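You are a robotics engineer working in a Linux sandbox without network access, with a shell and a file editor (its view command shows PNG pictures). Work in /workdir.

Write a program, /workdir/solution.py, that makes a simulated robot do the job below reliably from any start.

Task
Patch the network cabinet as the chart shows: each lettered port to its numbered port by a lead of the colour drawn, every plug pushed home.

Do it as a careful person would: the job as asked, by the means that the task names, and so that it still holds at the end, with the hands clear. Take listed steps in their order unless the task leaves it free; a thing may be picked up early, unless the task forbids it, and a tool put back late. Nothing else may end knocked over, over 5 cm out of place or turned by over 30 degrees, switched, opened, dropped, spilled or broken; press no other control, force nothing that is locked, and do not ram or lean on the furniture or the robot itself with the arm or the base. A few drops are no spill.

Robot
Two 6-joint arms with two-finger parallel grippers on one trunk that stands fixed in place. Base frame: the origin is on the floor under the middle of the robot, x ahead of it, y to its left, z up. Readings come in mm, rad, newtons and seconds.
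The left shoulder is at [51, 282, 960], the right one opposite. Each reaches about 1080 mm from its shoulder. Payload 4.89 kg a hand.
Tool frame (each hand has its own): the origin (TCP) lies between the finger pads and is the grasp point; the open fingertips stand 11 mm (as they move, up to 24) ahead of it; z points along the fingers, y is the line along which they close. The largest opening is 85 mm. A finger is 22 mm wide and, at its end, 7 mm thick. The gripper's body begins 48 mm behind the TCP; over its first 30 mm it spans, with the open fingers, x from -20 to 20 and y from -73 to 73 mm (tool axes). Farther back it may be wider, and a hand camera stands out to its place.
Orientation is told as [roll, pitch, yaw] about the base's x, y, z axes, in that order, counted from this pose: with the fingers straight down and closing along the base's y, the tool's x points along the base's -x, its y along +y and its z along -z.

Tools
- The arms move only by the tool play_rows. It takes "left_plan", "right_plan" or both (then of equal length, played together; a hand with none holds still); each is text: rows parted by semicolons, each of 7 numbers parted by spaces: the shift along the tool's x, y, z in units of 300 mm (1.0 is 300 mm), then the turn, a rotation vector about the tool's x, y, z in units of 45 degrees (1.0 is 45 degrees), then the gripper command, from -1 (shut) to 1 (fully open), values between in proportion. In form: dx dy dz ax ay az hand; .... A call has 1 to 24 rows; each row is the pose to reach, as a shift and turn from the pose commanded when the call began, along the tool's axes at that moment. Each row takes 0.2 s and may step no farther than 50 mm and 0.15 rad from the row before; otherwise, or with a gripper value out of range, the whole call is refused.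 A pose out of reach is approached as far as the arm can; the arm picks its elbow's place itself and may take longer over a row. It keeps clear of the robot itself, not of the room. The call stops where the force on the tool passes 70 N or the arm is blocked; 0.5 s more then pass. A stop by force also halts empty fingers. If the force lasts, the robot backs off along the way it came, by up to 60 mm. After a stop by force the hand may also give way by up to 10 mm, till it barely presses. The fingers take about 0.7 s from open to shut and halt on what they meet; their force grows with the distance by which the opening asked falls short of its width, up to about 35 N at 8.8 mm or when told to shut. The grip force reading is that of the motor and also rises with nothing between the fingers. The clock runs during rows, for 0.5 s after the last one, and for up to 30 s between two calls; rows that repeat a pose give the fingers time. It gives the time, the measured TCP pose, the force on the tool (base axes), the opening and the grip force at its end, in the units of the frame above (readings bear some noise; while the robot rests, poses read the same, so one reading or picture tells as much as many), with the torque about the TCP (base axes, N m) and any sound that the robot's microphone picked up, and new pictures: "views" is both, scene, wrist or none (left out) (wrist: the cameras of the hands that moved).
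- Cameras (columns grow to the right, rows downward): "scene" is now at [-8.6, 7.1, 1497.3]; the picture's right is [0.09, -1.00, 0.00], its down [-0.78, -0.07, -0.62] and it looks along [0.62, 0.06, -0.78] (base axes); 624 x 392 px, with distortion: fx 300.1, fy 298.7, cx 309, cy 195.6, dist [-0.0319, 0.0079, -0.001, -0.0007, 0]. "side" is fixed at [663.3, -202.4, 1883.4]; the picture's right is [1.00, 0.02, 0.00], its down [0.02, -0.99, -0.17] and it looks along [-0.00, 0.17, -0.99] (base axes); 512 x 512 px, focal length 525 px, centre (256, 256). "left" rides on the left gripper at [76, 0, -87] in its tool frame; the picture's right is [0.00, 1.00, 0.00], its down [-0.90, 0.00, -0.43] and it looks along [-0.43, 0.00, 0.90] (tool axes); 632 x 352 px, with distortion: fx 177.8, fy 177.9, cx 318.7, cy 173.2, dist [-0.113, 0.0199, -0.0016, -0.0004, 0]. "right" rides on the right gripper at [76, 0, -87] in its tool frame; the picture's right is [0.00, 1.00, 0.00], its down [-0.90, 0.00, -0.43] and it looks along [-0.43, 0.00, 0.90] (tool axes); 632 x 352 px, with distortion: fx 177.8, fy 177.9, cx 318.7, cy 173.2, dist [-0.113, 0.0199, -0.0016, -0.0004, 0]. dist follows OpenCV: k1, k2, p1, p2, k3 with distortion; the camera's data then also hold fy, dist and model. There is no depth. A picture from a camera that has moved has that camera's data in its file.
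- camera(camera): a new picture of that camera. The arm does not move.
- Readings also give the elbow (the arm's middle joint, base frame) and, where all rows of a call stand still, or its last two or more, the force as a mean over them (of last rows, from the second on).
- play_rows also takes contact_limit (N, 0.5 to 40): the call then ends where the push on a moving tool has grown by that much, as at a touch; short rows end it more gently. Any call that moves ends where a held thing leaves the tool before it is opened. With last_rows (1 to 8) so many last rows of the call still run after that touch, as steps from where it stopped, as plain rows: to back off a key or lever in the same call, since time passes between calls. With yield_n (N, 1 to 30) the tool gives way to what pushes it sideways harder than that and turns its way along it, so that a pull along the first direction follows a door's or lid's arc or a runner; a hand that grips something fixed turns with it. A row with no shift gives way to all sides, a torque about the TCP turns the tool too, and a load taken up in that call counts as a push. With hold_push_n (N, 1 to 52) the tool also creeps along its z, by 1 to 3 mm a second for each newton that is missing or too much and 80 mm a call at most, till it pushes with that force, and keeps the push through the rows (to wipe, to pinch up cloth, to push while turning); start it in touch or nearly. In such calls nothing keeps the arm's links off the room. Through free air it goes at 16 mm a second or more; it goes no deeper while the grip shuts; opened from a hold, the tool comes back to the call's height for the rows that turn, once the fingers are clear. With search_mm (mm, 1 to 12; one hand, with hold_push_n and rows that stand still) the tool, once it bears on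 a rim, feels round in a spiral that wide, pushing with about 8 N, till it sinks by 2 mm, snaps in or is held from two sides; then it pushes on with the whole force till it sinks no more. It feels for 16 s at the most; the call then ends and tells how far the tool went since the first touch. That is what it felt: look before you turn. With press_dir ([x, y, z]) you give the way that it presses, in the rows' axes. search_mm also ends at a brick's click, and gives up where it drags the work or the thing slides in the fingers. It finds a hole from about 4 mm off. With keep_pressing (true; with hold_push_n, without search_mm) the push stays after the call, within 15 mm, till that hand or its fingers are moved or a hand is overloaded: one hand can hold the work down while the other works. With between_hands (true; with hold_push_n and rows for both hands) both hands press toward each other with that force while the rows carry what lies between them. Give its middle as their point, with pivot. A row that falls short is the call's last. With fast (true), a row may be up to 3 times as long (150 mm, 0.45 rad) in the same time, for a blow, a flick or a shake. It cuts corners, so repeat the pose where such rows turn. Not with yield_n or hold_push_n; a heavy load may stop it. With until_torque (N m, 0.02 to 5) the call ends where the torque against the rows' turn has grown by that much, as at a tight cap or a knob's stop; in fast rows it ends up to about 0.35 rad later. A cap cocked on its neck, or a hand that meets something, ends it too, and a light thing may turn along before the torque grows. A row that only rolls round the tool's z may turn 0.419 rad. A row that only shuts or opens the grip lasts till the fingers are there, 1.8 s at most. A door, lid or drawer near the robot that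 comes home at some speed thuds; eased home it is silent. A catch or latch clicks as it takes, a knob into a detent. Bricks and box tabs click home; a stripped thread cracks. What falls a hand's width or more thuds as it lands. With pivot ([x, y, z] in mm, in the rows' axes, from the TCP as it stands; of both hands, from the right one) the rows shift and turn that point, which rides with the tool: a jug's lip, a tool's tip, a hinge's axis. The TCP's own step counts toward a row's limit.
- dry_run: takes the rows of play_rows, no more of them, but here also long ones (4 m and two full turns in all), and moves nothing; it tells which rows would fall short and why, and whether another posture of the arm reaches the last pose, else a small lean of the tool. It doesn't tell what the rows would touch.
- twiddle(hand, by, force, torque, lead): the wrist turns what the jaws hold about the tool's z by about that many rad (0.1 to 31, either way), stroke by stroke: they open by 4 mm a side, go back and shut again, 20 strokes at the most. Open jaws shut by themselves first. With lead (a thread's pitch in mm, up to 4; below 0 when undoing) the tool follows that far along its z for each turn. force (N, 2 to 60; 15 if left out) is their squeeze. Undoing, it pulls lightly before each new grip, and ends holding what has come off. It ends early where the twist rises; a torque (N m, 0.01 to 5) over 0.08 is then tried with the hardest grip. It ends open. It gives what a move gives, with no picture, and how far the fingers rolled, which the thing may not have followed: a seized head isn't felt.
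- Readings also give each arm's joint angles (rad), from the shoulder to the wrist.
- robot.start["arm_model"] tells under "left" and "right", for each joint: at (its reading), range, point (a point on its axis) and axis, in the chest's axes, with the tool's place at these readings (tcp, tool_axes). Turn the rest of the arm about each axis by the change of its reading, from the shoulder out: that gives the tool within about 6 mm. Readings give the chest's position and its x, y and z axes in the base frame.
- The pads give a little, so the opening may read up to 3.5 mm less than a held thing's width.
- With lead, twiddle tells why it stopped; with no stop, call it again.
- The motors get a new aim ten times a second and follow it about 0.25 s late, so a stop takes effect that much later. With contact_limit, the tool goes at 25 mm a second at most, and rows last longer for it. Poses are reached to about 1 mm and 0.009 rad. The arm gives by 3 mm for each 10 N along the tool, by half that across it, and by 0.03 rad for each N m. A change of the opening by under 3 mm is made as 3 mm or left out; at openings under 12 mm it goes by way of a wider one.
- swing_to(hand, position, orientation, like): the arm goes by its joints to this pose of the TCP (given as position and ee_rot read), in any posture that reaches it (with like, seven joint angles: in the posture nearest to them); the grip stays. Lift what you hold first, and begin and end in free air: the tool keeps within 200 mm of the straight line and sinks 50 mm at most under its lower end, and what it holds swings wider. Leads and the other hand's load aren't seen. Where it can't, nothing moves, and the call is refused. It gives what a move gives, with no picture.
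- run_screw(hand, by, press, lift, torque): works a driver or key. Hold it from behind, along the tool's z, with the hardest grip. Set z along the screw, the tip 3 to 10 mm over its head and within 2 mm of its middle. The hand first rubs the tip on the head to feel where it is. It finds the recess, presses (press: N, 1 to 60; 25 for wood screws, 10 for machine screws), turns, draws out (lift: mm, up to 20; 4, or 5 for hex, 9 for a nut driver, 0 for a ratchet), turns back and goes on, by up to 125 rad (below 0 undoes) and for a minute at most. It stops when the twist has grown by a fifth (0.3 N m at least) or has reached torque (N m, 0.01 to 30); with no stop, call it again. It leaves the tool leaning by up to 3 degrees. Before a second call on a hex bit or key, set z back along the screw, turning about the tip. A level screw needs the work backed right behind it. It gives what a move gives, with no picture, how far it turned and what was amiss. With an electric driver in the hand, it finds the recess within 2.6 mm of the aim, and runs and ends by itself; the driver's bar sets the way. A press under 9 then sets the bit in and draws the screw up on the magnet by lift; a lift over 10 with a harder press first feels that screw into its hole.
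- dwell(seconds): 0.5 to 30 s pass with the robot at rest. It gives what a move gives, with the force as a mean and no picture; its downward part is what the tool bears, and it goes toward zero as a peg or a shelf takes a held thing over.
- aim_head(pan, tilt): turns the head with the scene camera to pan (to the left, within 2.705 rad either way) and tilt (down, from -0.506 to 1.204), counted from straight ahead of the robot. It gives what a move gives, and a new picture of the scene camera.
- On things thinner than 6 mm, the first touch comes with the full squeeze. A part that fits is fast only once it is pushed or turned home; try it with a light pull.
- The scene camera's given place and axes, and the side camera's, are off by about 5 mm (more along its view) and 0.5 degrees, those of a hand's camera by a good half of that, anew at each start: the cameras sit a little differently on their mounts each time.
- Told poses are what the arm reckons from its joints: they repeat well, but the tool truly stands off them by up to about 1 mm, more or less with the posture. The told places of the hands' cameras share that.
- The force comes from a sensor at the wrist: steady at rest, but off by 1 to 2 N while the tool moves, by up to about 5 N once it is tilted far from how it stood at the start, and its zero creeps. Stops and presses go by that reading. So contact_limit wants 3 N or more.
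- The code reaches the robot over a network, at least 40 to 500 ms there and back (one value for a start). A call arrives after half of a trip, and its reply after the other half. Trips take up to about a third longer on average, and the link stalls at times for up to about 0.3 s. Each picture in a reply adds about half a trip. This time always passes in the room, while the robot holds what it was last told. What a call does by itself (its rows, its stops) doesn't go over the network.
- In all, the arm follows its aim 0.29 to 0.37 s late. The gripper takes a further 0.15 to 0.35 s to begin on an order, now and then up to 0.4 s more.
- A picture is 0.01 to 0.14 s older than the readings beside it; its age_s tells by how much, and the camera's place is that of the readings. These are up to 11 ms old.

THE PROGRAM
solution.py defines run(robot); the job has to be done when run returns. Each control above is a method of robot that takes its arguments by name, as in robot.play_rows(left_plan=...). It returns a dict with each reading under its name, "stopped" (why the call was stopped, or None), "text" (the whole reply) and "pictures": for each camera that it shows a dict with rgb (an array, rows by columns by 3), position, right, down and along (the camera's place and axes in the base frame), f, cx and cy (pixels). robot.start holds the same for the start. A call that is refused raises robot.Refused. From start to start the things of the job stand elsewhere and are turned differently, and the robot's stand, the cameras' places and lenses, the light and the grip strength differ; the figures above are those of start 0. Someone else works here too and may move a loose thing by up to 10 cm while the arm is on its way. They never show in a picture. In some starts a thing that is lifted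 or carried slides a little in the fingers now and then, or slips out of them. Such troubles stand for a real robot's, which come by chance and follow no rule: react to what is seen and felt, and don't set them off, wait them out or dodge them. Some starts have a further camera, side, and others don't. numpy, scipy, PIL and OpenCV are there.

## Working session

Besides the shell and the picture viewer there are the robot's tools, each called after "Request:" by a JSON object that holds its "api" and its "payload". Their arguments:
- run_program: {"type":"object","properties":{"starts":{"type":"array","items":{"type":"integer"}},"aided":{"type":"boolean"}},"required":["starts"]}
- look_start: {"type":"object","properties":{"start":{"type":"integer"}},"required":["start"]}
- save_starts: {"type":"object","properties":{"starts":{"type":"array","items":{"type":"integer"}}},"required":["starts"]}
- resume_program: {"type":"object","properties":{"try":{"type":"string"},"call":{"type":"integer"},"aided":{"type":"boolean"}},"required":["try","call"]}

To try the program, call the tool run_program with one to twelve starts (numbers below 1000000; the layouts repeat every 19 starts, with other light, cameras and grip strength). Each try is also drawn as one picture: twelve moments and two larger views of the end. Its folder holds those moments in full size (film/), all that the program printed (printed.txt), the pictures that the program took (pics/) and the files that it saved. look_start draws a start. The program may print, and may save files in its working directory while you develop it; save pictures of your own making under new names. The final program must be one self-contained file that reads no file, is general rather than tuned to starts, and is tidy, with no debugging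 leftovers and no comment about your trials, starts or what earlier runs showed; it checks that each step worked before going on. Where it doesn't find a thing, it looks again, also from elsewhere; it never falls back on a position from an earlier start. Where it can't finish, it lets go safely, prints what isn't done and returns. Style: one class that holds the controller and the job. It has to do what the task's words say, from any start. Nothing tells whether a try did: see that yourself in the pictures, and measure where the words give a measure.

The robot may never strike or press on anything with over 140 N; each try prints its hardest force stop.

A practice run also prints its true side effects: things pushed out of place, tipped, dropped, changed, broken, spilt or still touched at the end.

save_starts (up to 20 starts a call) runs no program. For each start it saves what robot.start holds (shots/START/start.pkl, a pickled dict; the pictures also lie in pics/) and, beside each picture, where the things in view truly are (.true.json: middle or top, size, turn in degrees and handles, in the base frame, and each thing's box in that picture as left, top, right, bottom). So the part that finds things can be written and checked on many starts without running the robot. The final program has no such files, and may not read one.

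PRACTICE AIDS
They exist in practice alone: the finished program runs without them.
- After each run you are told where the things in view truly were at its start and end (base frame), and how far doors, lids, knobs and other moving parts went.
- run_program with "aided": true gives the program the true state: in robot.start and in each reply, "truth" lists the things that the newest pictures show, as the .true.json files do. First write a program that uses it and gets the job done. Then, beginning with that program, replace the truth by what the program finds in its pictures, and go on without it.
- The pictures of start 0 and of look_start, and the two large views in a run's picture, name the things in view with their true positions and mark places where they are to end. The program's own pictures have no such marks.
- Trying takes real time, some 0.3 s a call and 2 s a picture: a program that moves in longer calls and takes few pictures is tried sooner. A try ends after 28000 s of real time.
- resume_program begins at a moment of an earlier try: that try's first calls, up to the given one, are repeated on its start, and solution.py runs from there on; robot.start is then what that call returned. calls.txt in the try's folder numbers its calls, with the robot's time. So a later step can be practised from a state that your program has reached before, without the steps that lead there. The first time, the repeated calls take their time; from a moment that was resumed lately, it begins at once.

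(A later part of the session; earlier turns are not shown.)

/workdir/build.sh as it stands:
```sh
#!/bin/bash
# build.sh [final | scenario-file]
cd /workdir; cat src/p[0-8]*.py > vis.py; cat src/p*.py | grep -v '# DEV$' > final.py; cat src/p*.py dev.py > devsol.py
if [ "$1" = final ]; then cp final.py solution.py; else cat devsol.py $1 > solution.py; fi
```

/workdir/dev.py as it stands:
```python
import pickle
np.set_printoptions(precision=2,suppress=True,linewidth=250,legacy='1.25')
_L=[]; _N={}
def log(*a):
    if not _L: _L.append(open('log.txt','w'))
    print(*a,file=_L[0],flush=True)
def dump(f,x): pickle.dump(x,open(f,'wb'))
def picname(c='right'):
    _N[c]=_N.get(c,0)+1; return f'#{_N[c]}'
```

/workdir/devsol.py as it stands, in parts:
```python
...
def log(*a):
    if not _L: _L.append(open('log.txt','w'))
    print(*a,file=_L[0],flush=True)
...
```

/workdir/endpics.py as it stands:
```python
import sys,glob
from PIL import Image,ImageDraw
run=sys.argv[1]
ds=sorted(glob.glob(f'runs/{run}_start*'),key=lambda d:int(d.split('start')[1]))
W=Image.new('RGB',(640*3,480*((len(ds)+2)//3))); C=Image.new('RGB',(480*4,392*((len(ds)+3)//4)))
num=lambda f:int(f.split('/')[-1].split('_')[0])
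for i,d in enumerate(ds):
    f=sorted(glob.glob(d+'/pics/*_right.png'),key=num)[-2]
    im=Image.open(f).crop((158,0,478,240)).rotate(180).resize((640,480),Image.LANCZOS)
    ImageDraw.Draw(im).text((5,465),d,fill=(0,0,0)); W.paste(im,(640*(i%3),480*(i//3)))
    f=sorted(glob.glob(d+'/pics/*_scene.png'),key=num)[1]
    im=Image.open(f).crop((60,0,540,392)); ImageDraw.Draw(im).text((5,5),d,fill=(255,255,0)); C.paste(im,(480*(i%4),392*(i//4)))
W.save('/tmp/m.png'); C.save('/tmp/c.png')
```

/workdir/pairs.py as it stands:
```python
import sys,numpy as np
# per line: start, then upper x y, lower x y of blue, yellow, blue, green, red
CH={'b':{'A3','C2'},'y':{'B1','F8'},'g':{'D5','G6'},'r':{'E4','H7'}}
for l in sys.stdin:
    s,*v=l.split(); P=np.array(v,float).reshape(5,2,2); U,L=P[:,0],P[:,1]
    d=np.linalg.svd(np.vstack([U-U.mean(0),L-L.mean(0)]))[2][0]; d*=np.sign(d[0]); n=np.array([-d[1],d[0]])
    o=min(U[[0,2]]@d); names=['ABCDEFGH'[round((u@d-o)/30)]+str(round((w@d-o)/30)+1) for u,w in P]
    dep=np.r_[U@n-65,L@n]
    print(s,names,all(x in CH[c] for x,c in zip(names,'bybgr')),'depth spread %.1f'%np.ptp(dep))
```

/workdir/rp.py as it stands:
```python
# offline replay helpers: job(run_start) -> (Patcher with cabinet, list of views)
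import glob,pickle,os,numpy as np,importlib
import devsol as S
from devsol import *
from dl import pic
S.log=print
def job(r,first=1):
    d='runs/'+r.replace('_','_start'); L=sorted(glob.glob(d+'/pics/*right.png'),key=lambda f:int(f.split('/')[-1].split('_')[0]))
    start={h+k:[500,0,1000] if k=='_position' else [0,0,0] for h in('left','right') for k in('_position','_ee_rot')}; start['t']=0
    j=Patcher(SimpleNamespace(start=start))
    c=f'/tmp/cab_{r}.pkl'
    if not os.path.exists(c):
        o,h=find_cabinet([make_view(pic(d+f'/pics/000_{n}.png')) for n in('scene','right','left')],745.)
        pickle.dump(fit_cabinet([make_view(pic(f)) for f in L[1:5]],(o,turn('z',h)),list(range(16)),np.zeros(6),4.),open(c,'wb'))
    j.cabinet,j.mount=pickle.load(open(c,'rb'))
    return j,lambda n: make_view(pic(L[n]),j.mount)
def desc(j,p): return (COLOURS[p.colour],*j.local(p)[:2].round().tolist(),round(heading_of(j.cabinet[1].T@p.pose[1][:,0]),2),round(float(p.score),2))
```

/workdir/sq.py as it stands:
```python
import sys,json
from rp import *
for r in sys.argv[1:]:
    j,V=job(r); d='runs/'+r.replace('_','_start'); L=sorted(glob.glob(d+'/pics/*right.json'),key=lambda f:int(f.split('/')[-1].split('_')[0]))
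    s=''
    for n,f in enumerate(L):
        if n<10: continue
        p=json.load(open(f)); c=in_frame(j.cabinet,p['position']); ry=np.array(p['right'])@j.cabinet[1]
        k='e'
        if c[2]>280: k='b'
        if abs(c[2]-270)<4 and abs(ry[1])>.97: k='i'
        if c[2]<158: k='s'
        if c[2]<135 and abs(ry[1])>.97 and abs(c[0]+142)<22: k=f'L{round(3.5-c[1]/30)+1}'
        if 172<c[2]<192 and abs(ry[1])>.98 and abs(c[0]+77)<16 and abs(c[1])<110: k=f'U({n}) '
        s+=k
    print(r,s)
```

```bash
cd /workdir && ./build.sh final && python3 -c "import solution" && awk 'length>120' solution.py | wc -l && grep -c "DEV\|log(" solution.py; diff final_v9.py solution.py; cp solution.py final_v10.py; cp -r src src_031; python3 -c "
print([19*(k*2311+5003)+l for k,l in enumerate([16,13,5,6,9,15,3,8,0,4,1,17])])"
```

```text
0
0
998a999,1004
>     def under_loops(self, plug):
>         """How far, from 0 to 1, a plug lies under the loops of the leads that are plugged in."""
>         x, y, _ = self.local(plug)
>         beside = min(abs(y - PORTS[list(self.filled), 1]), default=np.inf)
>         return ramp(min(x + 130, 70 - beside), 0, 30)
> 
1002a1009
>             same_lead = end is nearest or end is nearest.mate or end.mate is nearest
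1005c1012
<                     + 5 * (end is not nearest and end is not nearest.mate)
---
>                     + 5 * (not same_lead) + 5 * self.under_loops(end)
1010c1017,1018
<         found = [end for end in self.plugs_in(view, plug.colour) if np.linalg.norm(end.pose[0] - place) < 140]
---
>         found = [end for end in self.plugs_in(view, plug.colour)
>                  if np.linalg.norm(end.pose[0] - place) < (220 if end.score > 0.7 else 140)]
1015c1023
<             others = [other for other in found if other is not end]
---
>             others = without(found, [end])
1017,1019c1025,1028
<             end.mate = others[np.argmax(arrivals)] if others else None
<             beside = in_frame(end.pose, end.mate.pose[0])[1] if others and max(arrivals) > -20 else 0
<             if abs(beside) > 20:
---
>             joined = max(arrivals, default=-np.inf)
>             end.mate = others[np.argmax(arrivals)] if joined > -50 else None
>             beside = in_frame(end.pose, end.mate.pose[0])[1] if joined > -20 else 0
>             if abs(beside) > 10:
1223,1226c1232,1236
<             for other in self.plugs_in(self.look(), plug.colour)[::-1]:
<                 x, y, _ = in_frame(site, other.pose[0])
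<                 if abs(x) < 80 and 15 < abs(y) < 100 and other.score > 0.6:
<                     plug.side = np.sign(y)
---
>             seen = [in_frame(site, other.pose[0]) for other in self.plugs_in(self.look(), plug.colour)
>                     if other.score > 0.6]
>             sides = [np.sign(y) for x, y, _ in seen if abs(x) < 80 and 15 < abs(y) < 100]
>             if sides and plug.side not in sides:
>                 plug.side = -plug.side
[95073, 138979, 182880, 226790, 270702, 314617, 358514, 402428, 446329, 490242, 534148, 578073]
```

Request:
{"api": "run_program", "payload": {"starts": [95073,138979,182880,226790,270702,314617,358514,402428,446329,490242,534148,578073]}}

```text
start 95073: the program ran to its end; ended at 1455 s after 605 calls; force stops 0; side effects: none; picture: runs/031_start95073/film.png
truly, at the start (base frame, mm): blue patch lead middle [320.0, -117.0, 745.0]; blue plug middle [419.0, -142.0, 748.0], turned -91.0 degrees; blue plug middle [419.0, -98.0, 748.0], turned -91.0 degrees; yellow patch lead middle [996.0, -188.0, 745.0]; yellow plug middle [895.0, -188.0, 748.0], turned 78.0 degrees; yellow plug middle [905.0, -145.0, 748.0], turned 77.0 degrees; blue patch lead middle [440.0, -72.0, 745.0]; blue plug middle [543.0, -90.0, 748.0], turned -72.0 degrees; blue plug middle [530.0, -48.0, 748.0], turned -72.0 degrees; green patch lead middle [873.0, -119.0, 745.0]; green plug middle [768.0, -121.0, 748.0], turned 58.0 degrees; green plug middle [792.0, -83.0, 748.0], turned 58.0 degrees; red patch lead middle [327.0, 80.0, 746.0]; red plug middle [404.0, 23.0, 748.0], turned -112.0 degrees; red plug middle [428.0, 54.0, 748.0], turned -111.0 degrees; yellow patch lead middle [976.0, -20.0, 745.0]
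truly, at the end (base frame, mm): blue patch lead middle [552.0, -49.0, 797.0]; blue plug middle [546.0, 75.0, 832.0], turned -11.0 degrees; blue plug middle [588.0, -2.0, 777.0], turned -15.0 degrees; yellow patch lead middle [675.0, -75.0, 815.0]; yellow plug middle [734.0, -36.0, 777.0], turned -14.0 degrees; yellow plug middle [691.0, 40.0, 832.0], turned -13.0 degrees; blue patch lead middle [568.0, -58.0, 794.0]; blue plug middle [604.0, 61.0, 832.0], turned -11.0 degrees; blue plug middle [560.0, 5.0, 777.0], turned -12.0 degrees; green patch lead middle [690.0, 9.0, 830.0]; green plug middle [647.0, -16.0, 777.0], turned -12.0 degrees; green plug middle [633.0, 54.0, 832.0], turned -11.0 degrees; red patch lead middle [637.0, -63.0, 777.0]; red plug middle [661.0, 48.0, 832.0], turned -15.0 degrees; red plug middle [617.0, -9.0, 777.0], turned -15.0 degrees; yellow patch lead middle [499.0, -26.0, 800.0]
The hand caught on something as it rose.

start 138979: the program ran to its end; ended at 2000 s after 729 calls; force stops 0; side effects: none; picture: runs/031_start138979/film.png
truly, at the start (base frame, mm): blue patch lead middle [460.0, -164.0, 745.0]; blue plug middle [557.0, -132.0, 748.0], turned -59.0 degrees; blue plug middle [534.0, -94.0, 748.0], turned -59.0 degrees; yellow patch lead middle [866.0, -68.0, 746.0]; yellow plug middle [788.0, -112.0, 748.0], turned 126.0 degrees; yellow plug middle [762.0, -77.0, 748.0], turned 126.0 degrees; blue patch lead middle [359.0, -142.0, 745.0]; blue plug middle [459.0, -159.0, 748.0], turned -87.0 degrees; blue plug middle [457.0, -115.0, 748.0], turned -87.0 degrees; green patch lead middle [958.0, -67.0, 745.0]; green plug middle [858.0, -79.0, 748.0], turned 84.0 degrees; green plug middle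 [862.0, -35.0, 748.0], turned 84.0 degrees; red patch lead middle [347.0, -7.0, 745.0]; red plug middle [447.0, -22.0, 748.0], turned -86.0 degrees; red plug middle [444.0, 22.0, 748.0], turned -86.0 degrees; yellow patch lead middle [974.0, 64.0, 745.0]
truly, at the end (base frame, mm): blue patch lead middle [565.0, -99.0, 792.0]; blue plug middle [547.0, 11.0, 832.0], turned 3.0 degrees; blue plug middle [613.0, -49.0, 777.0], turned 6.0 degrees; yellow patch lead middle [521.0, -85.0, 803.0]; yellow plug middle [577.0, 13.0, 832.0], turned 3.0 degrees; yellow plug middle [553.0, -54.0, 777.0], turned 6.0 degrees; blue patch lead middle [607.0, -99.0, 776.0]; blue plug middle [607.0, 15.0, 832.0], turned 2.0 degrees; blue plug middle [582.0, -53.0, 777.0], turned 2.0 degrees; green patch lead middle [682.0, -96.0, 794.0]; green plug middle [672.0, -45.0, 777.0], turned 2.0 degrees; green plug middle [638.0, 18.0, 832.0], turned 6.0 degrees; red patch lead middle [688.0, -93.0, 787.0]; red plug middle [667.0, 20.0, 832.0], turned 3.0 degrees; red plug middle [643.0, -47.0, 777.0], turned 6.0 degrees; yellow patch lead middle [757.0, -87.0, 796.0]

start 182880: the program ran to its end; ended at 1387 s after 593 calls; force stops 0; side effects: none; picture: runs/031_start182880/film.png
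truly, at the start (base frame, mm): blue patch lead middle [424.0, -8.0, 745.0]; blue plug middle [485.0, -89.0, 748.0], turned -130.0 degrees; blue plug middle [514.0, -55.0, 748.0], turned -130.0 degrees; yellow patch lead middle [843.0, -316.0, 745.0]; yellow plug middle [746.0, -287.0, 748.0], turned 61.0 degrees; yellow plug middle [768.0, -248.0, 748.0], turned 60.0 degrees; blue patch lead middle [407.0, 165.0, 746.0]; blue plug middle [407.0, 67.0, 748.0], turned -162.0 degrees; blue plug middle [472.0, 78.0, 748.0], turned -153.0 degrees; green patch lead middle [920.0, -257.0, 745.0]; green plug middle [822.0, -231.0, 748.0], turned 62.0 degrees; green plug middle [843.0, -192.0, 748.0], turned 62.0 degrees; red patch lead middle [442.0, 176.0, 746.0]; red plug middle [519.0, 102.0, 748.0], turned -125.0 degrees; red plug middle [530.0, 143.0, 748.0], turned -127.0 degrees; yellow patch lead middle [939.0, -193.0, 745.0]
truly, at the end (base frame, mm): blue patch lead middle [571.0, -72.0, 790.0]; blue plug middle [643.0, 23.0, 832.0], turned -40.0 degrees; blue plug middle [577.0, -5.0, 777.0], turned -41.0 degrees; yellow patch lead middle [513.0, -16.0, 810.0]; yellow plug middle [620.0, 44.0, 832.0], turned -44.0 degrees; yellow plug middle [555.0, 15.0, 777.0], turned -40.0 degrees; blue patch lead middle [557.0, -55.0, 800.0]; blue plug middle [599.0, 64.0, 832.0], turned -40.0 degrees; blue plug middle [599.0, -24.0, 777.0], turned -44.0 degrees; green patch lead middle [616.0, -110.0, 811.0]; green plug middle [644.0, -64.0, 777.0], turned -44.0 degrees; green plug middle [665.0, 3.0, 832.0], turned -40.0 degrees; red patch lead middle [621.0, -100.0, 808.0]; red plug middle [687.0, -16.0, 832.0], turned 136.0 degrees; red plug middle [621.0, -44.0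, 777.0], turned 136.0 degrees; yellow patch lead middle [643.0, -139.0, 803.0]

start 226790: the program ran to its end; ended at 1628 s after 649 calls; force stops 0; side effects: none; picture: runs/031_start226790/film.png
truly, at the start (base frame, mm): blue patch lead middle [395.0, -98.0, 745.0]; blue plug middle [477.0, -158.0, 748.0], turned -113.0 degrees; blue plug middle [495.0, -118.0, 748.0], turned -113.0 degrees; yellow patch lead middle [896.0, -202.0, 746.0]; yellow plug middle [796.0, -221.0, 748.0], turned 88.0 degrees; yellow plug middle [799.0, -177.0, 748.0], turned 88.0 degrees; blue patch lead middle [289.0, -58.0, 745.0]; blue plug middle [384.0, -94.0, 748.0], turned -97.0 degrees; blue plug middle [391.0, -51.0, 748.0], turned -98.0 degrees; green patch lead middle [974.0, -177.0, 745.0]; green plug middle [879.0, -144.0, 748.0], turned 56.0 degrees; green plug middle [901.0, -106.0, 748.0], turned 58.0 degrees; red patch lead middle [323.0, 8.0, 745.0]; red plug middle [419.0, -22.0, 748.0], turned -95.0 degrees; red plug middle [423.0, 22.0, 748.0], turned -95.0 degrees; yellow patch lead middle [938.0, -60.0, 745.0]
truly, at the end (base frame, mm): blue patch lead middle [584.0, -129.0, 776.0]; blue plug middle [588.0, -15.0, 832.0], turned 1.0 degrees; blue plug middle [562.0, -82.0, 777.0], turned 1.0 degrees; yellow patch lead middle [526.0, -137.0, 809.0]; yellow plug middle [558.0, -17.0, 832.0], turned 1.0 degrees; yellow plug middle [533.0, -83.0, 777.0], turned 5.0 degrees; blue patch lead middle [566.0, -136.0, 816.0]; blue plug middle [529.0, -20.0, 832.0], turned 4.0 degrees; blue plug middle [593.0, -80.0, 777.0], turned 4.0 degrees; green patch lead middle [670.0, -124.0, 797.0]; green plug middle [620.0, -14.0, 832.0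], turned -174.0 degrees; green plug middle [652.0, -77.0, 777.0], turned -179.0 degrees; red patch lead middle [660.0, -130.0, 791.0]; red plug middle [648.0, -11.0, 832.0], turned 2.0 degrees; red plug middle [622.0, -78.0, 777.0], turned 2.0 degrees; yellow patch lead middle [713.0, -128.0, 812.0]

start 270702: the program ran to its end; ended at 1851 s after 683 calls; force stops 0; side effects: none; picture: runs/031_start270702/film.png
truly, at the start (base frame, mm): blue patch lead middle [468.0, -98.0, 745.0]; blue plug middle [560.0, -80.0, 748.0], turned -78.0 degrees; blue plug middle [551.0, -37.0, 748.0], turned -78.0 degrees; yellow patch lead middle [953.0, 3.0, 746.0]; yellow plug middle [866.0, -61.0, 748.0], turned 116.0 degrees; yellow plug middle [861.0, -13.0, 748.0], turned 119.0 degrees; blue patch lead middle [385.0, -41.0, 745.0]; blue plug middle [485.0, -53.0, 748.0], turned -84.0 degrees; blue plug middle [481.0, -9.0, 748.0], turned -84.0 degrees; green patch lead middle [980.0, 70.0, 745.0]; green plug middle [895.0, 27.0, 748.0], turned 98.0 degrees; green plug middle [874.0, 64.0, 748.0], turned 105.0 degrees; red patch lead middle [308.0, 16.0, 745.0]; red plug middle [408.0, 30.0, 748.0], turned -69.0 degrees; red plug middle [392.0, 72.0, 748.0], turned -69.0 degrees; yellow patch lead middle [965.0, 131.0, 745.0]
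truly, at the end (base frame, mm): blue patch lead middle [652.0, 17.0, 772.0]; blue plug middle [608.0, 103.0, 832.0], turned 12.0 degrees; blue plug middle [594.0, 32.0, 777.0], turned 12.0 degrees; yellow patch lead middle [555.0, -17.0, 787.0]; yellow plug middle [579.0, 95.0, 832.0], turned 11.0 degrees; yellow plug middle [566.0, 26.0, 777.0], turned 16.0 degrees; blue patch lead middle [620.0, -13.0, 813.0]; blue plug middle [551.0, 89.0, 832.0], turned 16.0 degrees; blue plug middle [623.0, 40.0, 777.0], turned 12.0 degrees; green patch lead middle [709.0, 12.0, 795.0]; green plug middle [638.0, 110.0, 832.0], turned -164.0 degrees; green plug middle [682.0, 54.0, 777.0], turned -166.0 degrees; red patch lead middle [682.0, 4.0, 777.0]; red plug middle [666.0, 117.0, 832.0], turned 12.0 degrees; red plug middle [652.0, 46.0, 777.0], turned 11.0 degrees; yellow patch lead middle [774.0, 28.0, 786.0]
Something was heard to fall.

start 314617: the program ran to its end; ended at 1558 s after 651 calls; force stops 0; side effects: none; picture: runs/031_start314617/film.png
truly, at the start (base frame, mm): blue patch lead middle [451.0, -152.0, 745.0]; blue plug middle [552.0, -160.0, 748.0], turned -82.0 degrees; blue plug middle [545.0, -117.0, 748.0], turned -82.0 degrees; yellow patch lead middle [970.0, -168.0, 745.0]; yellow plug middle [869.0, -170.0, 748.0], turned 79.0 degrees; yellow plug middle [878.0, -127.0, 748.0], turned 79.0 degrees; blue patch lead middle [313.0, -113.0, 745.0]; blue plug middle [414.0, -119.0, 748.0], turned -82.0 degrees; blue plug middle [407.0, -75.0, 748.0], turned -80.0 degrees; green patch lead middle [799.0, -10.0, 745.0]; green plug middle [738.0, -91.0, 748.0], turned 131.0 degrees; green plug middle [709.0, -58.0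, 748.0], turned 131.0 degrees; red patch lead middle [327.0, -39.0, 745.0]; red plug middle [429.0, -31.0, 748.0], turned -72.0 degrees; red plug middle [414.0, 11.0, 748.0], turned -73.0 degrees; yellow patch lead middle [982.0, 33.0, 745.0]
truly, at the end (base frame, mm): blue patch lead middle [534.0, -45.0, 807.0]; blue plug middle [552.0, 4.0, 777.0], turned -5.0 degrees; blue plug middle [588.0, 66.0, 832.0], turned -8.0 degrees; yellow patch lead middle [495.0, -30.0, 795.0]; yellow plug middle [559.0, 69.0, 832.0], turned -7.0 degrees; yellow plug middle [522.0, 7.0, 777.0], turned -6.0 degrees; blue patch lead middle [551.0, -35.0, 777.0]; blue plug middle [582.0, 0.0, 777.0], turned -4.0 degrees; blue plug middle [529.0, 72.0, 832.0], turned -6.0 degrees; green patch lead middle [652.0, -50.0, 796.0]; green plug middle [640.0, -5.0, 777.0], turned -8.0 degrees; green plug middle [619.0, 62.0, 832.0], turned -4.0 degrees; red patch lead middle [730.0, -68.0, 788.0]; red plug middle [737.0, 49.0, 832.0], turned -6.0 degrees; red plug middle [700.0, -12.0, 777.0], turned -7.0 degrees; yellow patch lead middle [682.0, -65.0, 800.0]

start 358514: the program ran to its end; ended at 1670 s after 703 calls; force stops 0; side effects: none; picture: runs/031_start358514/film.png
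truly, at the start (base frame, mm): blue patch lead middle [448.0, -50.0, 745.0]; blue plug middle [549.0, -45.0, 748.0], turned -75.0 degrees; blue plug middle [537.0, -2.0, 748.0], turned -75.0 degrees; yellow patch lead middle [898.0, -28.0, 745.0]; yellow plug middle [800.0, -52.0, 748.0], turned 91.0 degrees; yellow plug middle [799.0, -8.0, 748.0], turned 91.0 degrees; blue patch lead middle [281.0, 9.0, 745.0]; blue plug middle [381.0, -10.0, 748.0], turned -88.0 degrees; blue plug middle [379.0, 34.0, 748.0], turned -88.0 degrees; green patch lead middle [977.0, -23.0, 746.0]; green plug middle [876.0, -27.0, 748.0], turned 79.0 degrees; green plug middle [883.0, 17.0, 748.0], turned 80.0 degrees; red patch lead middle [336.0, 89.0, 745.0]; red plug middle [435.0, 67.0, 748.0], turned -90.0 degrees; red plug middle [435.0, 111.0, 748.0], turned -90.0 degrees; yellow patch lead middle [964.0, 70.0, 745.0]
truly, at the end (base frame, mm): blue patch lead middle [635.0, 20.0, 791.0]; blue plug middle [606.0, 136.0, 832.0], turned 13.0 degrees; blue plug middle [588.0, 67.0, 777.0], turned 11.0 degrees; yellow patch lead middle [544.0, 18.0, 792.0]; yellow plug middle [575.0, 131.0, 832.0], turned 8.0 degrees; yellow plug middle [559.0, 62.0, 777.0], turned 13.0 degrees; blue patch lead middle [603.0, 14.0, 802.0]; blue plug middle [547.0, 125.0, 832.0], turned 13.0 degrees; blue plug middle [616.0, 72.0, 777.0], turned 8.0 degrees; green patch lead middle [706.0, 43.0, 801.0]; green plug middle [676.0, 84.0, 777.0], turned 11.0 degrees; green plug middle [635.0, 141.0, 832.0], turned 13.0 degrees; red patch lead middle [779.0, 51.0, 784.0]; red plug middle [753.0, 164.0, 832.0], turned 10.0 degrees; red plug middle [735.0, 94.0, 777.0], turned 9.0 degrees; yellow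 patch lead middle [730.0, 39.0, 797.0]
A lead slipped out of the fingers.

start 402428: the program ran to its end; ended at 1526 s after 622 calls; force stops 0; side effects: none; picture: runs/031_start402428/film.png
truly, at the start (base frame, mm): blue patch lead middle [388.0, -153.0, 745.0]; blue plug middle [484.0, -122.0, 748.0], turned -59.0 degrees; blue plug middle [462.0, -84.0, 748.0], turned -59.0 degrees; yellow patch lead middle [993.0, -138.0, 744.0]; yellow plug middle [898.0, -104.0, 748.0], turned 58.0 degrees; yellow plug middle [922.0, -67.0, 748.0], turned 58.0 degrees; blue patch lead middle [288.0, -63.0, 745.0]; blue plug middle [390.0, -57.0, 748.0], turned -75.0 degrees; blue plug middle [376.0, -16.0, 748.0], turned -75.0 degrees; green patch lead middle [812.0, -61.0, 745.0]; green plug middle [724.0, -111.0, 748.0], turned 107.0 degrees; green plug middle [711.0, -69.0, 748.0], turned 107.0 degrees; red patch lead middle [423.0, -37.0, 745.0]; red plug middle [522.0, -18.0, 748.0], turned -66.0 degrees; red plug middle [504.0, 23.0, 748.0], turned -66.0 degrees; yellow patch lead middle [914.0, 8.0, 745.0]
truly, at the end (base frame, mm): blue patch lead middle [545.0, 17.0, 777.0]; blue plug middle [569.0, 57.0, 777.0], turned 6.0 degrees; blue plug middle [504.0, 119.0, 832.0], turned 6.0 degrees; yellow patch lead middle [717.0, 21.0, 799.0]; yellow plug middle [718.0, 68.0, 777.0], turned 5.0 degrees; yellow plug middle [654.0, 129.0, 832.0], turned 4.0 degrees; blue patch lead middle [525.0, 8.0, 795.0]; blue plug middle [539.0, 56.0, 777.0], turned 6.0 degrees; blue plug middle [563.0, 122.0, 832.0], turned 2.0 degrees; green patch lead middle [648.0, 20.0, 790.0]; green plug middle [627.0, 62.0, 777.0], turned 2.0 degrees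; green plug middle [594.0, 125.0, 832.0], turned 6.0 degrees; red patch lead middle [636.0, 11.0, 782.0]; red plug middle [623.0, 127.0, 832.0], turned 3.0 degrees; red plug middle [598.0, 60.0, 777.0], turned 4.0 degrees; yellow patch lead middle [491.0, 8.0, 799.0]
Something was heard to fall.
Something was heard to fall.
A lead slipped out of the fingers.

start 446329: the program ran to its end; ended at 1675 s after 681 calls; force stops 0; side effects: none; picture: runs/031_start446329/film.png
truly, at the start (base frame, mm): blue patch lead middle [450.0, 0.0, 746.0]; blue plug middle [546.0, -24.0, 748.0], turned -97.0 degrees; blue plug middle [552.0, 20.0, 748.0], turned -97.0 degrees; yellow patch lead middle [1001.0, -170.0, 745.0]; yellow plug middle [901.0, -179.0, 748.0], turned 83.0 degrees; yellow plug middle [906.0, -135.0, 748.0], turned 83.0 degrees; blue patch lead middle [433.0, -63.0, 745.0]; blue plug middle [528.0, -100.0, 748.0], turned -98.0 degrees; blue plug middle [534.0, -56.0, 748.0], turned -98.0 degrees; green patch lead middle [942.0, -58.0, 745.0]; green plug middle [842.0, -78.0, 748.0], turned 89.0 degrees; green plug middle [843.0, -34.0, 748.0], turned 89.0 degrees; red patch lead middle [366.0, 14.0, 745.0]; red plug middle [463.0, -11.0, 748.0], turned -92.0 degrees; red plug middle [465.0, 33.0, 748.0], turned -92.0 degrees; yellow patch lead middle [844.0, -40.0, 746.0]
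truly, at the end (base frame, mm): blue patch lead middle [609.0, -7.0, 781.0]; blue plug middle [642.0, 42.0, 777.0], turned 0.0 degrees; blue plug middle [582.0, 108.0, 832.0], turned -2.0 degrees; yellow patch lead middle [558.0, 5.0, 792.0]; yellow plug middle [612.0, 108.0, 832.0], turned -1.0 degrees; yellow plug middle [582.0, 43.0, 777.0], turned 1.0 degrees; blue patch lead middle [595.0, 0.0, 789.0]; blue plug middle [612.0, 42.0, 777.0], turned 1.0 degrees; blue plug middle [643.0, 108.0, 832.0], turned 1.0 degrees; green patch lead middle [712.0, 0.0, 790.0]; green plug middle [761.0, 107.0, 832.0], turned -3.0 degrees; green plug middle [732.0, 42.0, 777.0], turned 2.0 degrees; red patch lead middle [746.0, -5.0, 792.0]; red plug middle [762.0, 42.0, 777.0], turned 1.0 degrees; red plug middle [791.0, 106.0, 832.0], turned -3.0 degrees; yellow patch lead middle [784.0, -7.0, 794.0]
A lead slipped out of the fingers.

start 490242: the program ran to its end; ended at 1620 s after 653 calls; force stops 0; side effects: none; picture: runs/031_start490242/film.png
truly, at the start (base frame, mm): blue patch lead middle [341.0, -160.0, 745.0]; blue plug middle [442.0, -162.0, 748.0], turned -79.0 degrees; blue plug middle [434.0, -119.0, 748.0], turned -79.0 degrees; yellow patch lead middle [922.0, -77.0, 750.0]; yellow plug middle [843.0, -137.0, 748.0], turned 115.0 degrees; yellow plug middle [824.0, -97.0, 748.0], turned 115.0 degrees; blue patch lead middle [444.0, -130.0, 750.0]; blue plug middle [544.0, -130.0, 748.0], turned -78.0 degrees; blue plug middle [535.0, -87.0, 748.0], turned -78.0 degrees; green patch lead middle [1003.0, -68.0, 745.0]; green plug middle [904.0, -45.0, 748.0], turned 64.0 degrees; green plug middle [924.0, -5.0, 748.0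], turned 64.0 degrees; red patch lead middle [313.0, -15.0, 745.0]; red plug middle [414.0, -15.0, 748.0], turned -77.0 degrees; red plug middle [405.0, 28.0, 748.0], turned -77.0 degrees; yellow patch lead middle [947.0, 36.0, 745.0]
truly, at the end (base frame, mm): blue patch lead middle [611.0, -101.0, 795.0]; blue plug middle [542.0, 3.0, 832.0], turned 16.0 degrees; blue plug middle [614.0, -46.0, 777.0], turned 11.0 degrees; yellow patch lead middle [550.0, -107.0, 792.0]; yellow plug middle [570.0, 10.0, 832.0], turned 11.0 degrees; yellow plug middle [557.0, -60.0, 777.0], turned 16.0 degrees; blue patch lead middle [633.0, -98.0, 792.0]; blue plug middle [600.0, 18.0, 832.0], turned 16.0 degrees; blue plug middle [585.0, -53.0, 777.0], turned 14.0 degrees; green patch lead middle [690.0, -80.0, 793.0]; green plug middle [672.0, -32.0, 777.0], turned 11.0 degrees; green plug middle [629.0, 25.0, 832.0], turned 16.0 degrees; red patch lead middle [694.0, -76.0, 786.0]; red plug middle [657.0, 32.0, 832.0], turned 12.0 degrees; red plug middle [644.0, -38.0, 777.0], turned 15.0 degrees; yellow patch lead middle [772.0, -55.0, 796.0]

start 534148: the program ran to its end; ended at 1595 s after 660 calls; force stops 0; side effects: none; picture: runs/031_start534148/film.png
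truly, at the start (base frame, mm): blue patch lead middle [394.0, -149.0, 745.0]; blue plug middle [493.0, -128.0, 748.0], turned -65.0 degrees; blue plug middle [474.0, -88.0, 748.0], turned -65.0 degrees; yellow patch lead middle [854.0, -40.0, 751.0]; yellow plug middle [766.0, -86.0, 748.0], turned 105.0 degrees; yellow plug middle [755.0, -44.0, 748.0], turned 105.0 degrees; blue patch lead middle [447.0, -73.0, 752.0]; blue plug middle [542.0, -47.0, 748.0], turned -64.0 degrees; blue plug middle [522.0, -8.0, 748.0], turned -64.0 degrees; green patch lead middle [942.0, -60.0, 745.0]; green plug middle [841.0, -60.0, 748.0], turned 77.0 degrees; green plug middle [850.0, -17.0, 748.0], turned 77.0 degrees; red patch lead middle [344.0, -1.0, 745.0]; red plug middle [441.0, -29.0, 748.0], turned -93.0 degrees; red plug middle [444.0, 15.0, 748.0], turned -93.0 degrees; yellow patch lead middle [970.0, 54.0, 745.0]
truly, at the end (base frame, mm): blue patch lead middle [588.0, -23.0, 788.0]; blue plug middle [594.0, 26.0, 777.0], turned 10.0 degrees; blue plug middle [615.0, 94.0, 832.0], turned 9.0 degrees; yellow patch lead middle [754.0, 7.0, 777.0]; yellow plug middle [704.0, 105.0, 832.0], turned 10.0 degrees; yellow plug middle [772.0, 49.0, 777.0], turned 9.0 degrees; blue patch lead middle [601.0, -21.0, 783.0]; blue plug middle [623.0, 29.0, 777.0], turned 8.0 degrees; blue plug middle [554.0, 86.0, 832.0], turned 5.0 degrees; green patch lead middle [698.0, -4.0, 791.0]; green plug middle [733.0, 109.0, 832.0], turned 5.0 degrees; green plug middle [713.0, 41.0, 777.0], turned 10.0 degrees; red patch lead middle [745.0, -10.0, 814.0]; red plug middle [742.0, 45.0, 777.0], turned 9.0 degrees; red plug middle [762.0, 113.0, 832.0], turned 5.0 degrees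; yellow patch lead middle [549.0, -24.0, 796.0]

start 578073: the program ran to its end; ended at 1424 s after 606 calls; force stops 0; side effects: none; picture: runs/031_start578073/film.png
truly, at the start (base frame, mm): blue patch lead middle [346.0, -143.0, 745.0]; blue plug middle [438.0, -186.0, 748.0], turned -102.0 degrees; blue plug middle [447.0, -143.0, 748.0], turned -102.0 degrees; yellow patch lead middle [922.0, -206.0, 745.0]; yellow plug middle [821.0, -208.0, 748.0], turned 78.0 degrees; yellow plug middle [830.0, -164.0, 748.0], turned 78.0 degrees; blue patch lead middle [265.0, -42.0, 745.0]; blue plug middle [356.0, -87.0, 748.0], turned -103.0 degrees; blue plug middle [366.0, -44.0, 748.0], turned -103.0 degrees; green patch lead middle [943.0, -120.0, 745.0]; green plug middle [843.0, -132.0, 748.0], turned 85.0 degrees; green plug middle [847.0, -89.0, 748.0], turned 85.0 degrees; red patch lead middle [358.0, 1.0, 745.0]; red plug middle [432.0, -70.0, 748.0], turned -114.0 degrees; red plug middle [450.0, -30.0, 748.0], turned -114.0 degrees; yellow patch lead middle [978.0, -35.0, 745.0]
truly, at the end (base frame, mm): blue patch lead middle [595.0, -140.0, 790.0]; blue plug middle [603.0, -22.0, 832.0], turned -5.0 degrees; blue plug middle [565.0, -82.0, 777.0], turned -8.0 degrees; yellow patch lead middle [563.0, -138.0, 795.0]; yellow plug middle [535.0, -79.0, 777.0], turned -8.0 degrees; yellow plug middle [574.0, -18.0, 832.0], turned -5.0 degrees; blue patch lead middle [566.0, -140.0, 801.0]; blue plug middle [544.0, -15.0, 832.0], turned -4.0 degrees; blue plug middle [594.0, -86.0, 777.0], turned -9.0 degrees; green patch lead middle [655.0, -145.0, 795.0]; green plug middle [654.0, -93.0, 777.0], turned -9.0 degrees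; green plug middle [633.0, -25.0, 832.0], turned -5.0 degrees; red patch lead middle [657.0, -144.0, 792.0]; red plug middle [662.0, -28.0, 832.0], turned -7.0 degrees; red plug middle [625.0, -89.0, 777.0], turned -6.0 degrees; yellow patch lead middle [701.0, -154.0, 798.0]
```

```bash
cd /workdir && cmp solution.py final_v10.py && echo same
python3 pairs.py <<'E'
95073 546 75 588 -2 691 40 734 -36 604 61 560 5 633 54 647 -16 661 48 617 -9
138979 547 11 613 -49 577 13 553 -54 607 15 582 -53 638 18 672 -45 667 20 643 -47
182880 643 23 577 -5 620 44 555 15 599 64 599 -24 665 3 644 -64 687 -16 621 -44
226790 588 -15 562 -82 558 -17 533 -83 529 -20 593 -80 620 -14 652 -77 648 -11 622 -78
270702 608 103 594 32 579 95 566 26 551 89 623 40 638 110 682 54 666 117 652 46
314617 588 66 552 4 559 69 522 7 529 72 582 0 619 62 640 -5 737 49 700 -12
358514 606 136 588 67 575 131 559 62 547 125 616 72 635 141 676 84 753 164 735 94
402428 504 119 569 57 654 129 718 68 563 122 539 56 594 125 627 62 623 127 598 60
446329 582 108 642 42 612 108 582 43 643 108 612 42 761 107 732 42 791 106 762 42
490242 542 3 614 -46 570 10 557 -60 600 18 585 -53 629 25 672 -32 657 32 644 -38
534148 615 94 594 26 704 105 772 49 554 86 623 29 733 109 713 41 762 113 742 45
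578073 603 -22 565 -82 574 -18 535 -79 544 -15 594 -86 633 -25 654 -93 662 -28 625 -89
E
python3 endpics.py 031; python3 sq.py $(ls -d runs/031_* | sed 's/runs\///; s/start//') 2>&1 | sed 's/iibeeL\([0-9]\)ieeU/[\1]/g'
```

```text
same
95073 ['A3', 'F8', 'C2', 'D5', 'E4'] True depth spread 0.9
138979 ['A3', 'B1', 'C2', 'D5', 'E4'] True depth spread 1.6
182880 ['C2', 'B1', 'A3', 'D5', 'E4'] True depth spread 1.3
226790 ['C2', 'B1', 'A3', 'D5', 'E4'] True depth spread 1.9
270702 ['C2', 'B1', 'A3', 'D5', 'E4'] True depth spread 1.1
314617 ['C2', 'B1', 'A3', 'D5', 'H7'] True depth spread 1.3
358514 ['C2', 'B1', 'A3', 'D5', 'H7'] True depth spread 1.5
402428 ['A3', 'F8', 'C2', 'D5', 'E4'] True depth spread 1.3
446329 ['A3', 'B1', 'C2', 'G6', 'H7'] True depth spread 1.2
490242 ['A3', 'B1', 'C2', 'D5', 'E4'] True depth spread 0.9
534148 ['C2', 'F8', 'A3', 'G6', 'H7'] True depth spread 0.8
578073 ['C2', 'B1', 'A3', 'D5', 'E4'] True depth spread 1.1
031_138979 biibeeL2siibeesiibeeL2siibeeL2s[2](47) iibbeeL3ieeU(58) iibees[1](74) [4](84) [5](94) [6](104) iibbee[7](120) iibeee[8](136) eeee
031_182880 b[2](20) [3](30) iibees[4](46) [5](56) [6](66) [1](76) iibees[7](92) [8](102) eeee
031_226790 biibees[2](26) [3](36) [1](46) [4](56) [5](66) iibeeiibees[6](87) iibeesiibeee[7](109) [8](119) eeee
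031_270702 b[2](20) [3](30) [4](40) iibeesieeU(50) eibeeseibeeL5s[5](73) eibeeL6ieeU(83) eibeeeeibbeeeibeeL7ieeU(105) eibeeL8ieseeeee
031_314617 iibeeeiibeeL5ieeieeU(28) [6](38) [7](48) iibeesiibeee[4](70) [3](80) [2](90) [1](100) iibeee[8](116) eeee
031_358514 b[2](20) [3](30) [1](40) iibeeiibeesiibeee[4](67) iibbeeL5ieeU(78) eibeeL6seibeeeeibeeL6ieeU(101) eibeeL7ieeU(111) eibeeL8ieseeeee
031_402428 iibeeL4ieeieeU(22) iibees[5](38) iibees[3](54) [2](64) [1](74) [6](84) iibeee[7](100) eibeeL8ieeU(110) eeee
031_446329 [8](19) [7](29) iibeeL6s[6](46) [5](56) iibeesiibeee[4](78) iibeeiibees[3](99) [2](109) [1](119) eeee
031_490242 biibees[2](26) [3](36) [1](46) [4](56) iibeesieeU(66) [6](76) iibeeeiibeeeeibeeL7ieeU(98) eibeeL8ieeU(108) eeee
031_534148 iibees[8](25) [7](35) [6](45) iibees[5](61) iibeee[4](77) [3](87) [2](97) iibeee[1](113) eeee
031_578073 b[1](20) [2](30) [3](40) [4](50) [5](60) [6](70) iibeee[7](86) iibeesieeU(96) eeee
031_95073 b[2](20) [3](30) [4](40) iibeeL5ieeeiibees[6](66) iibeesieeU(76) iibeee[7](92) [8](102) eeee
```

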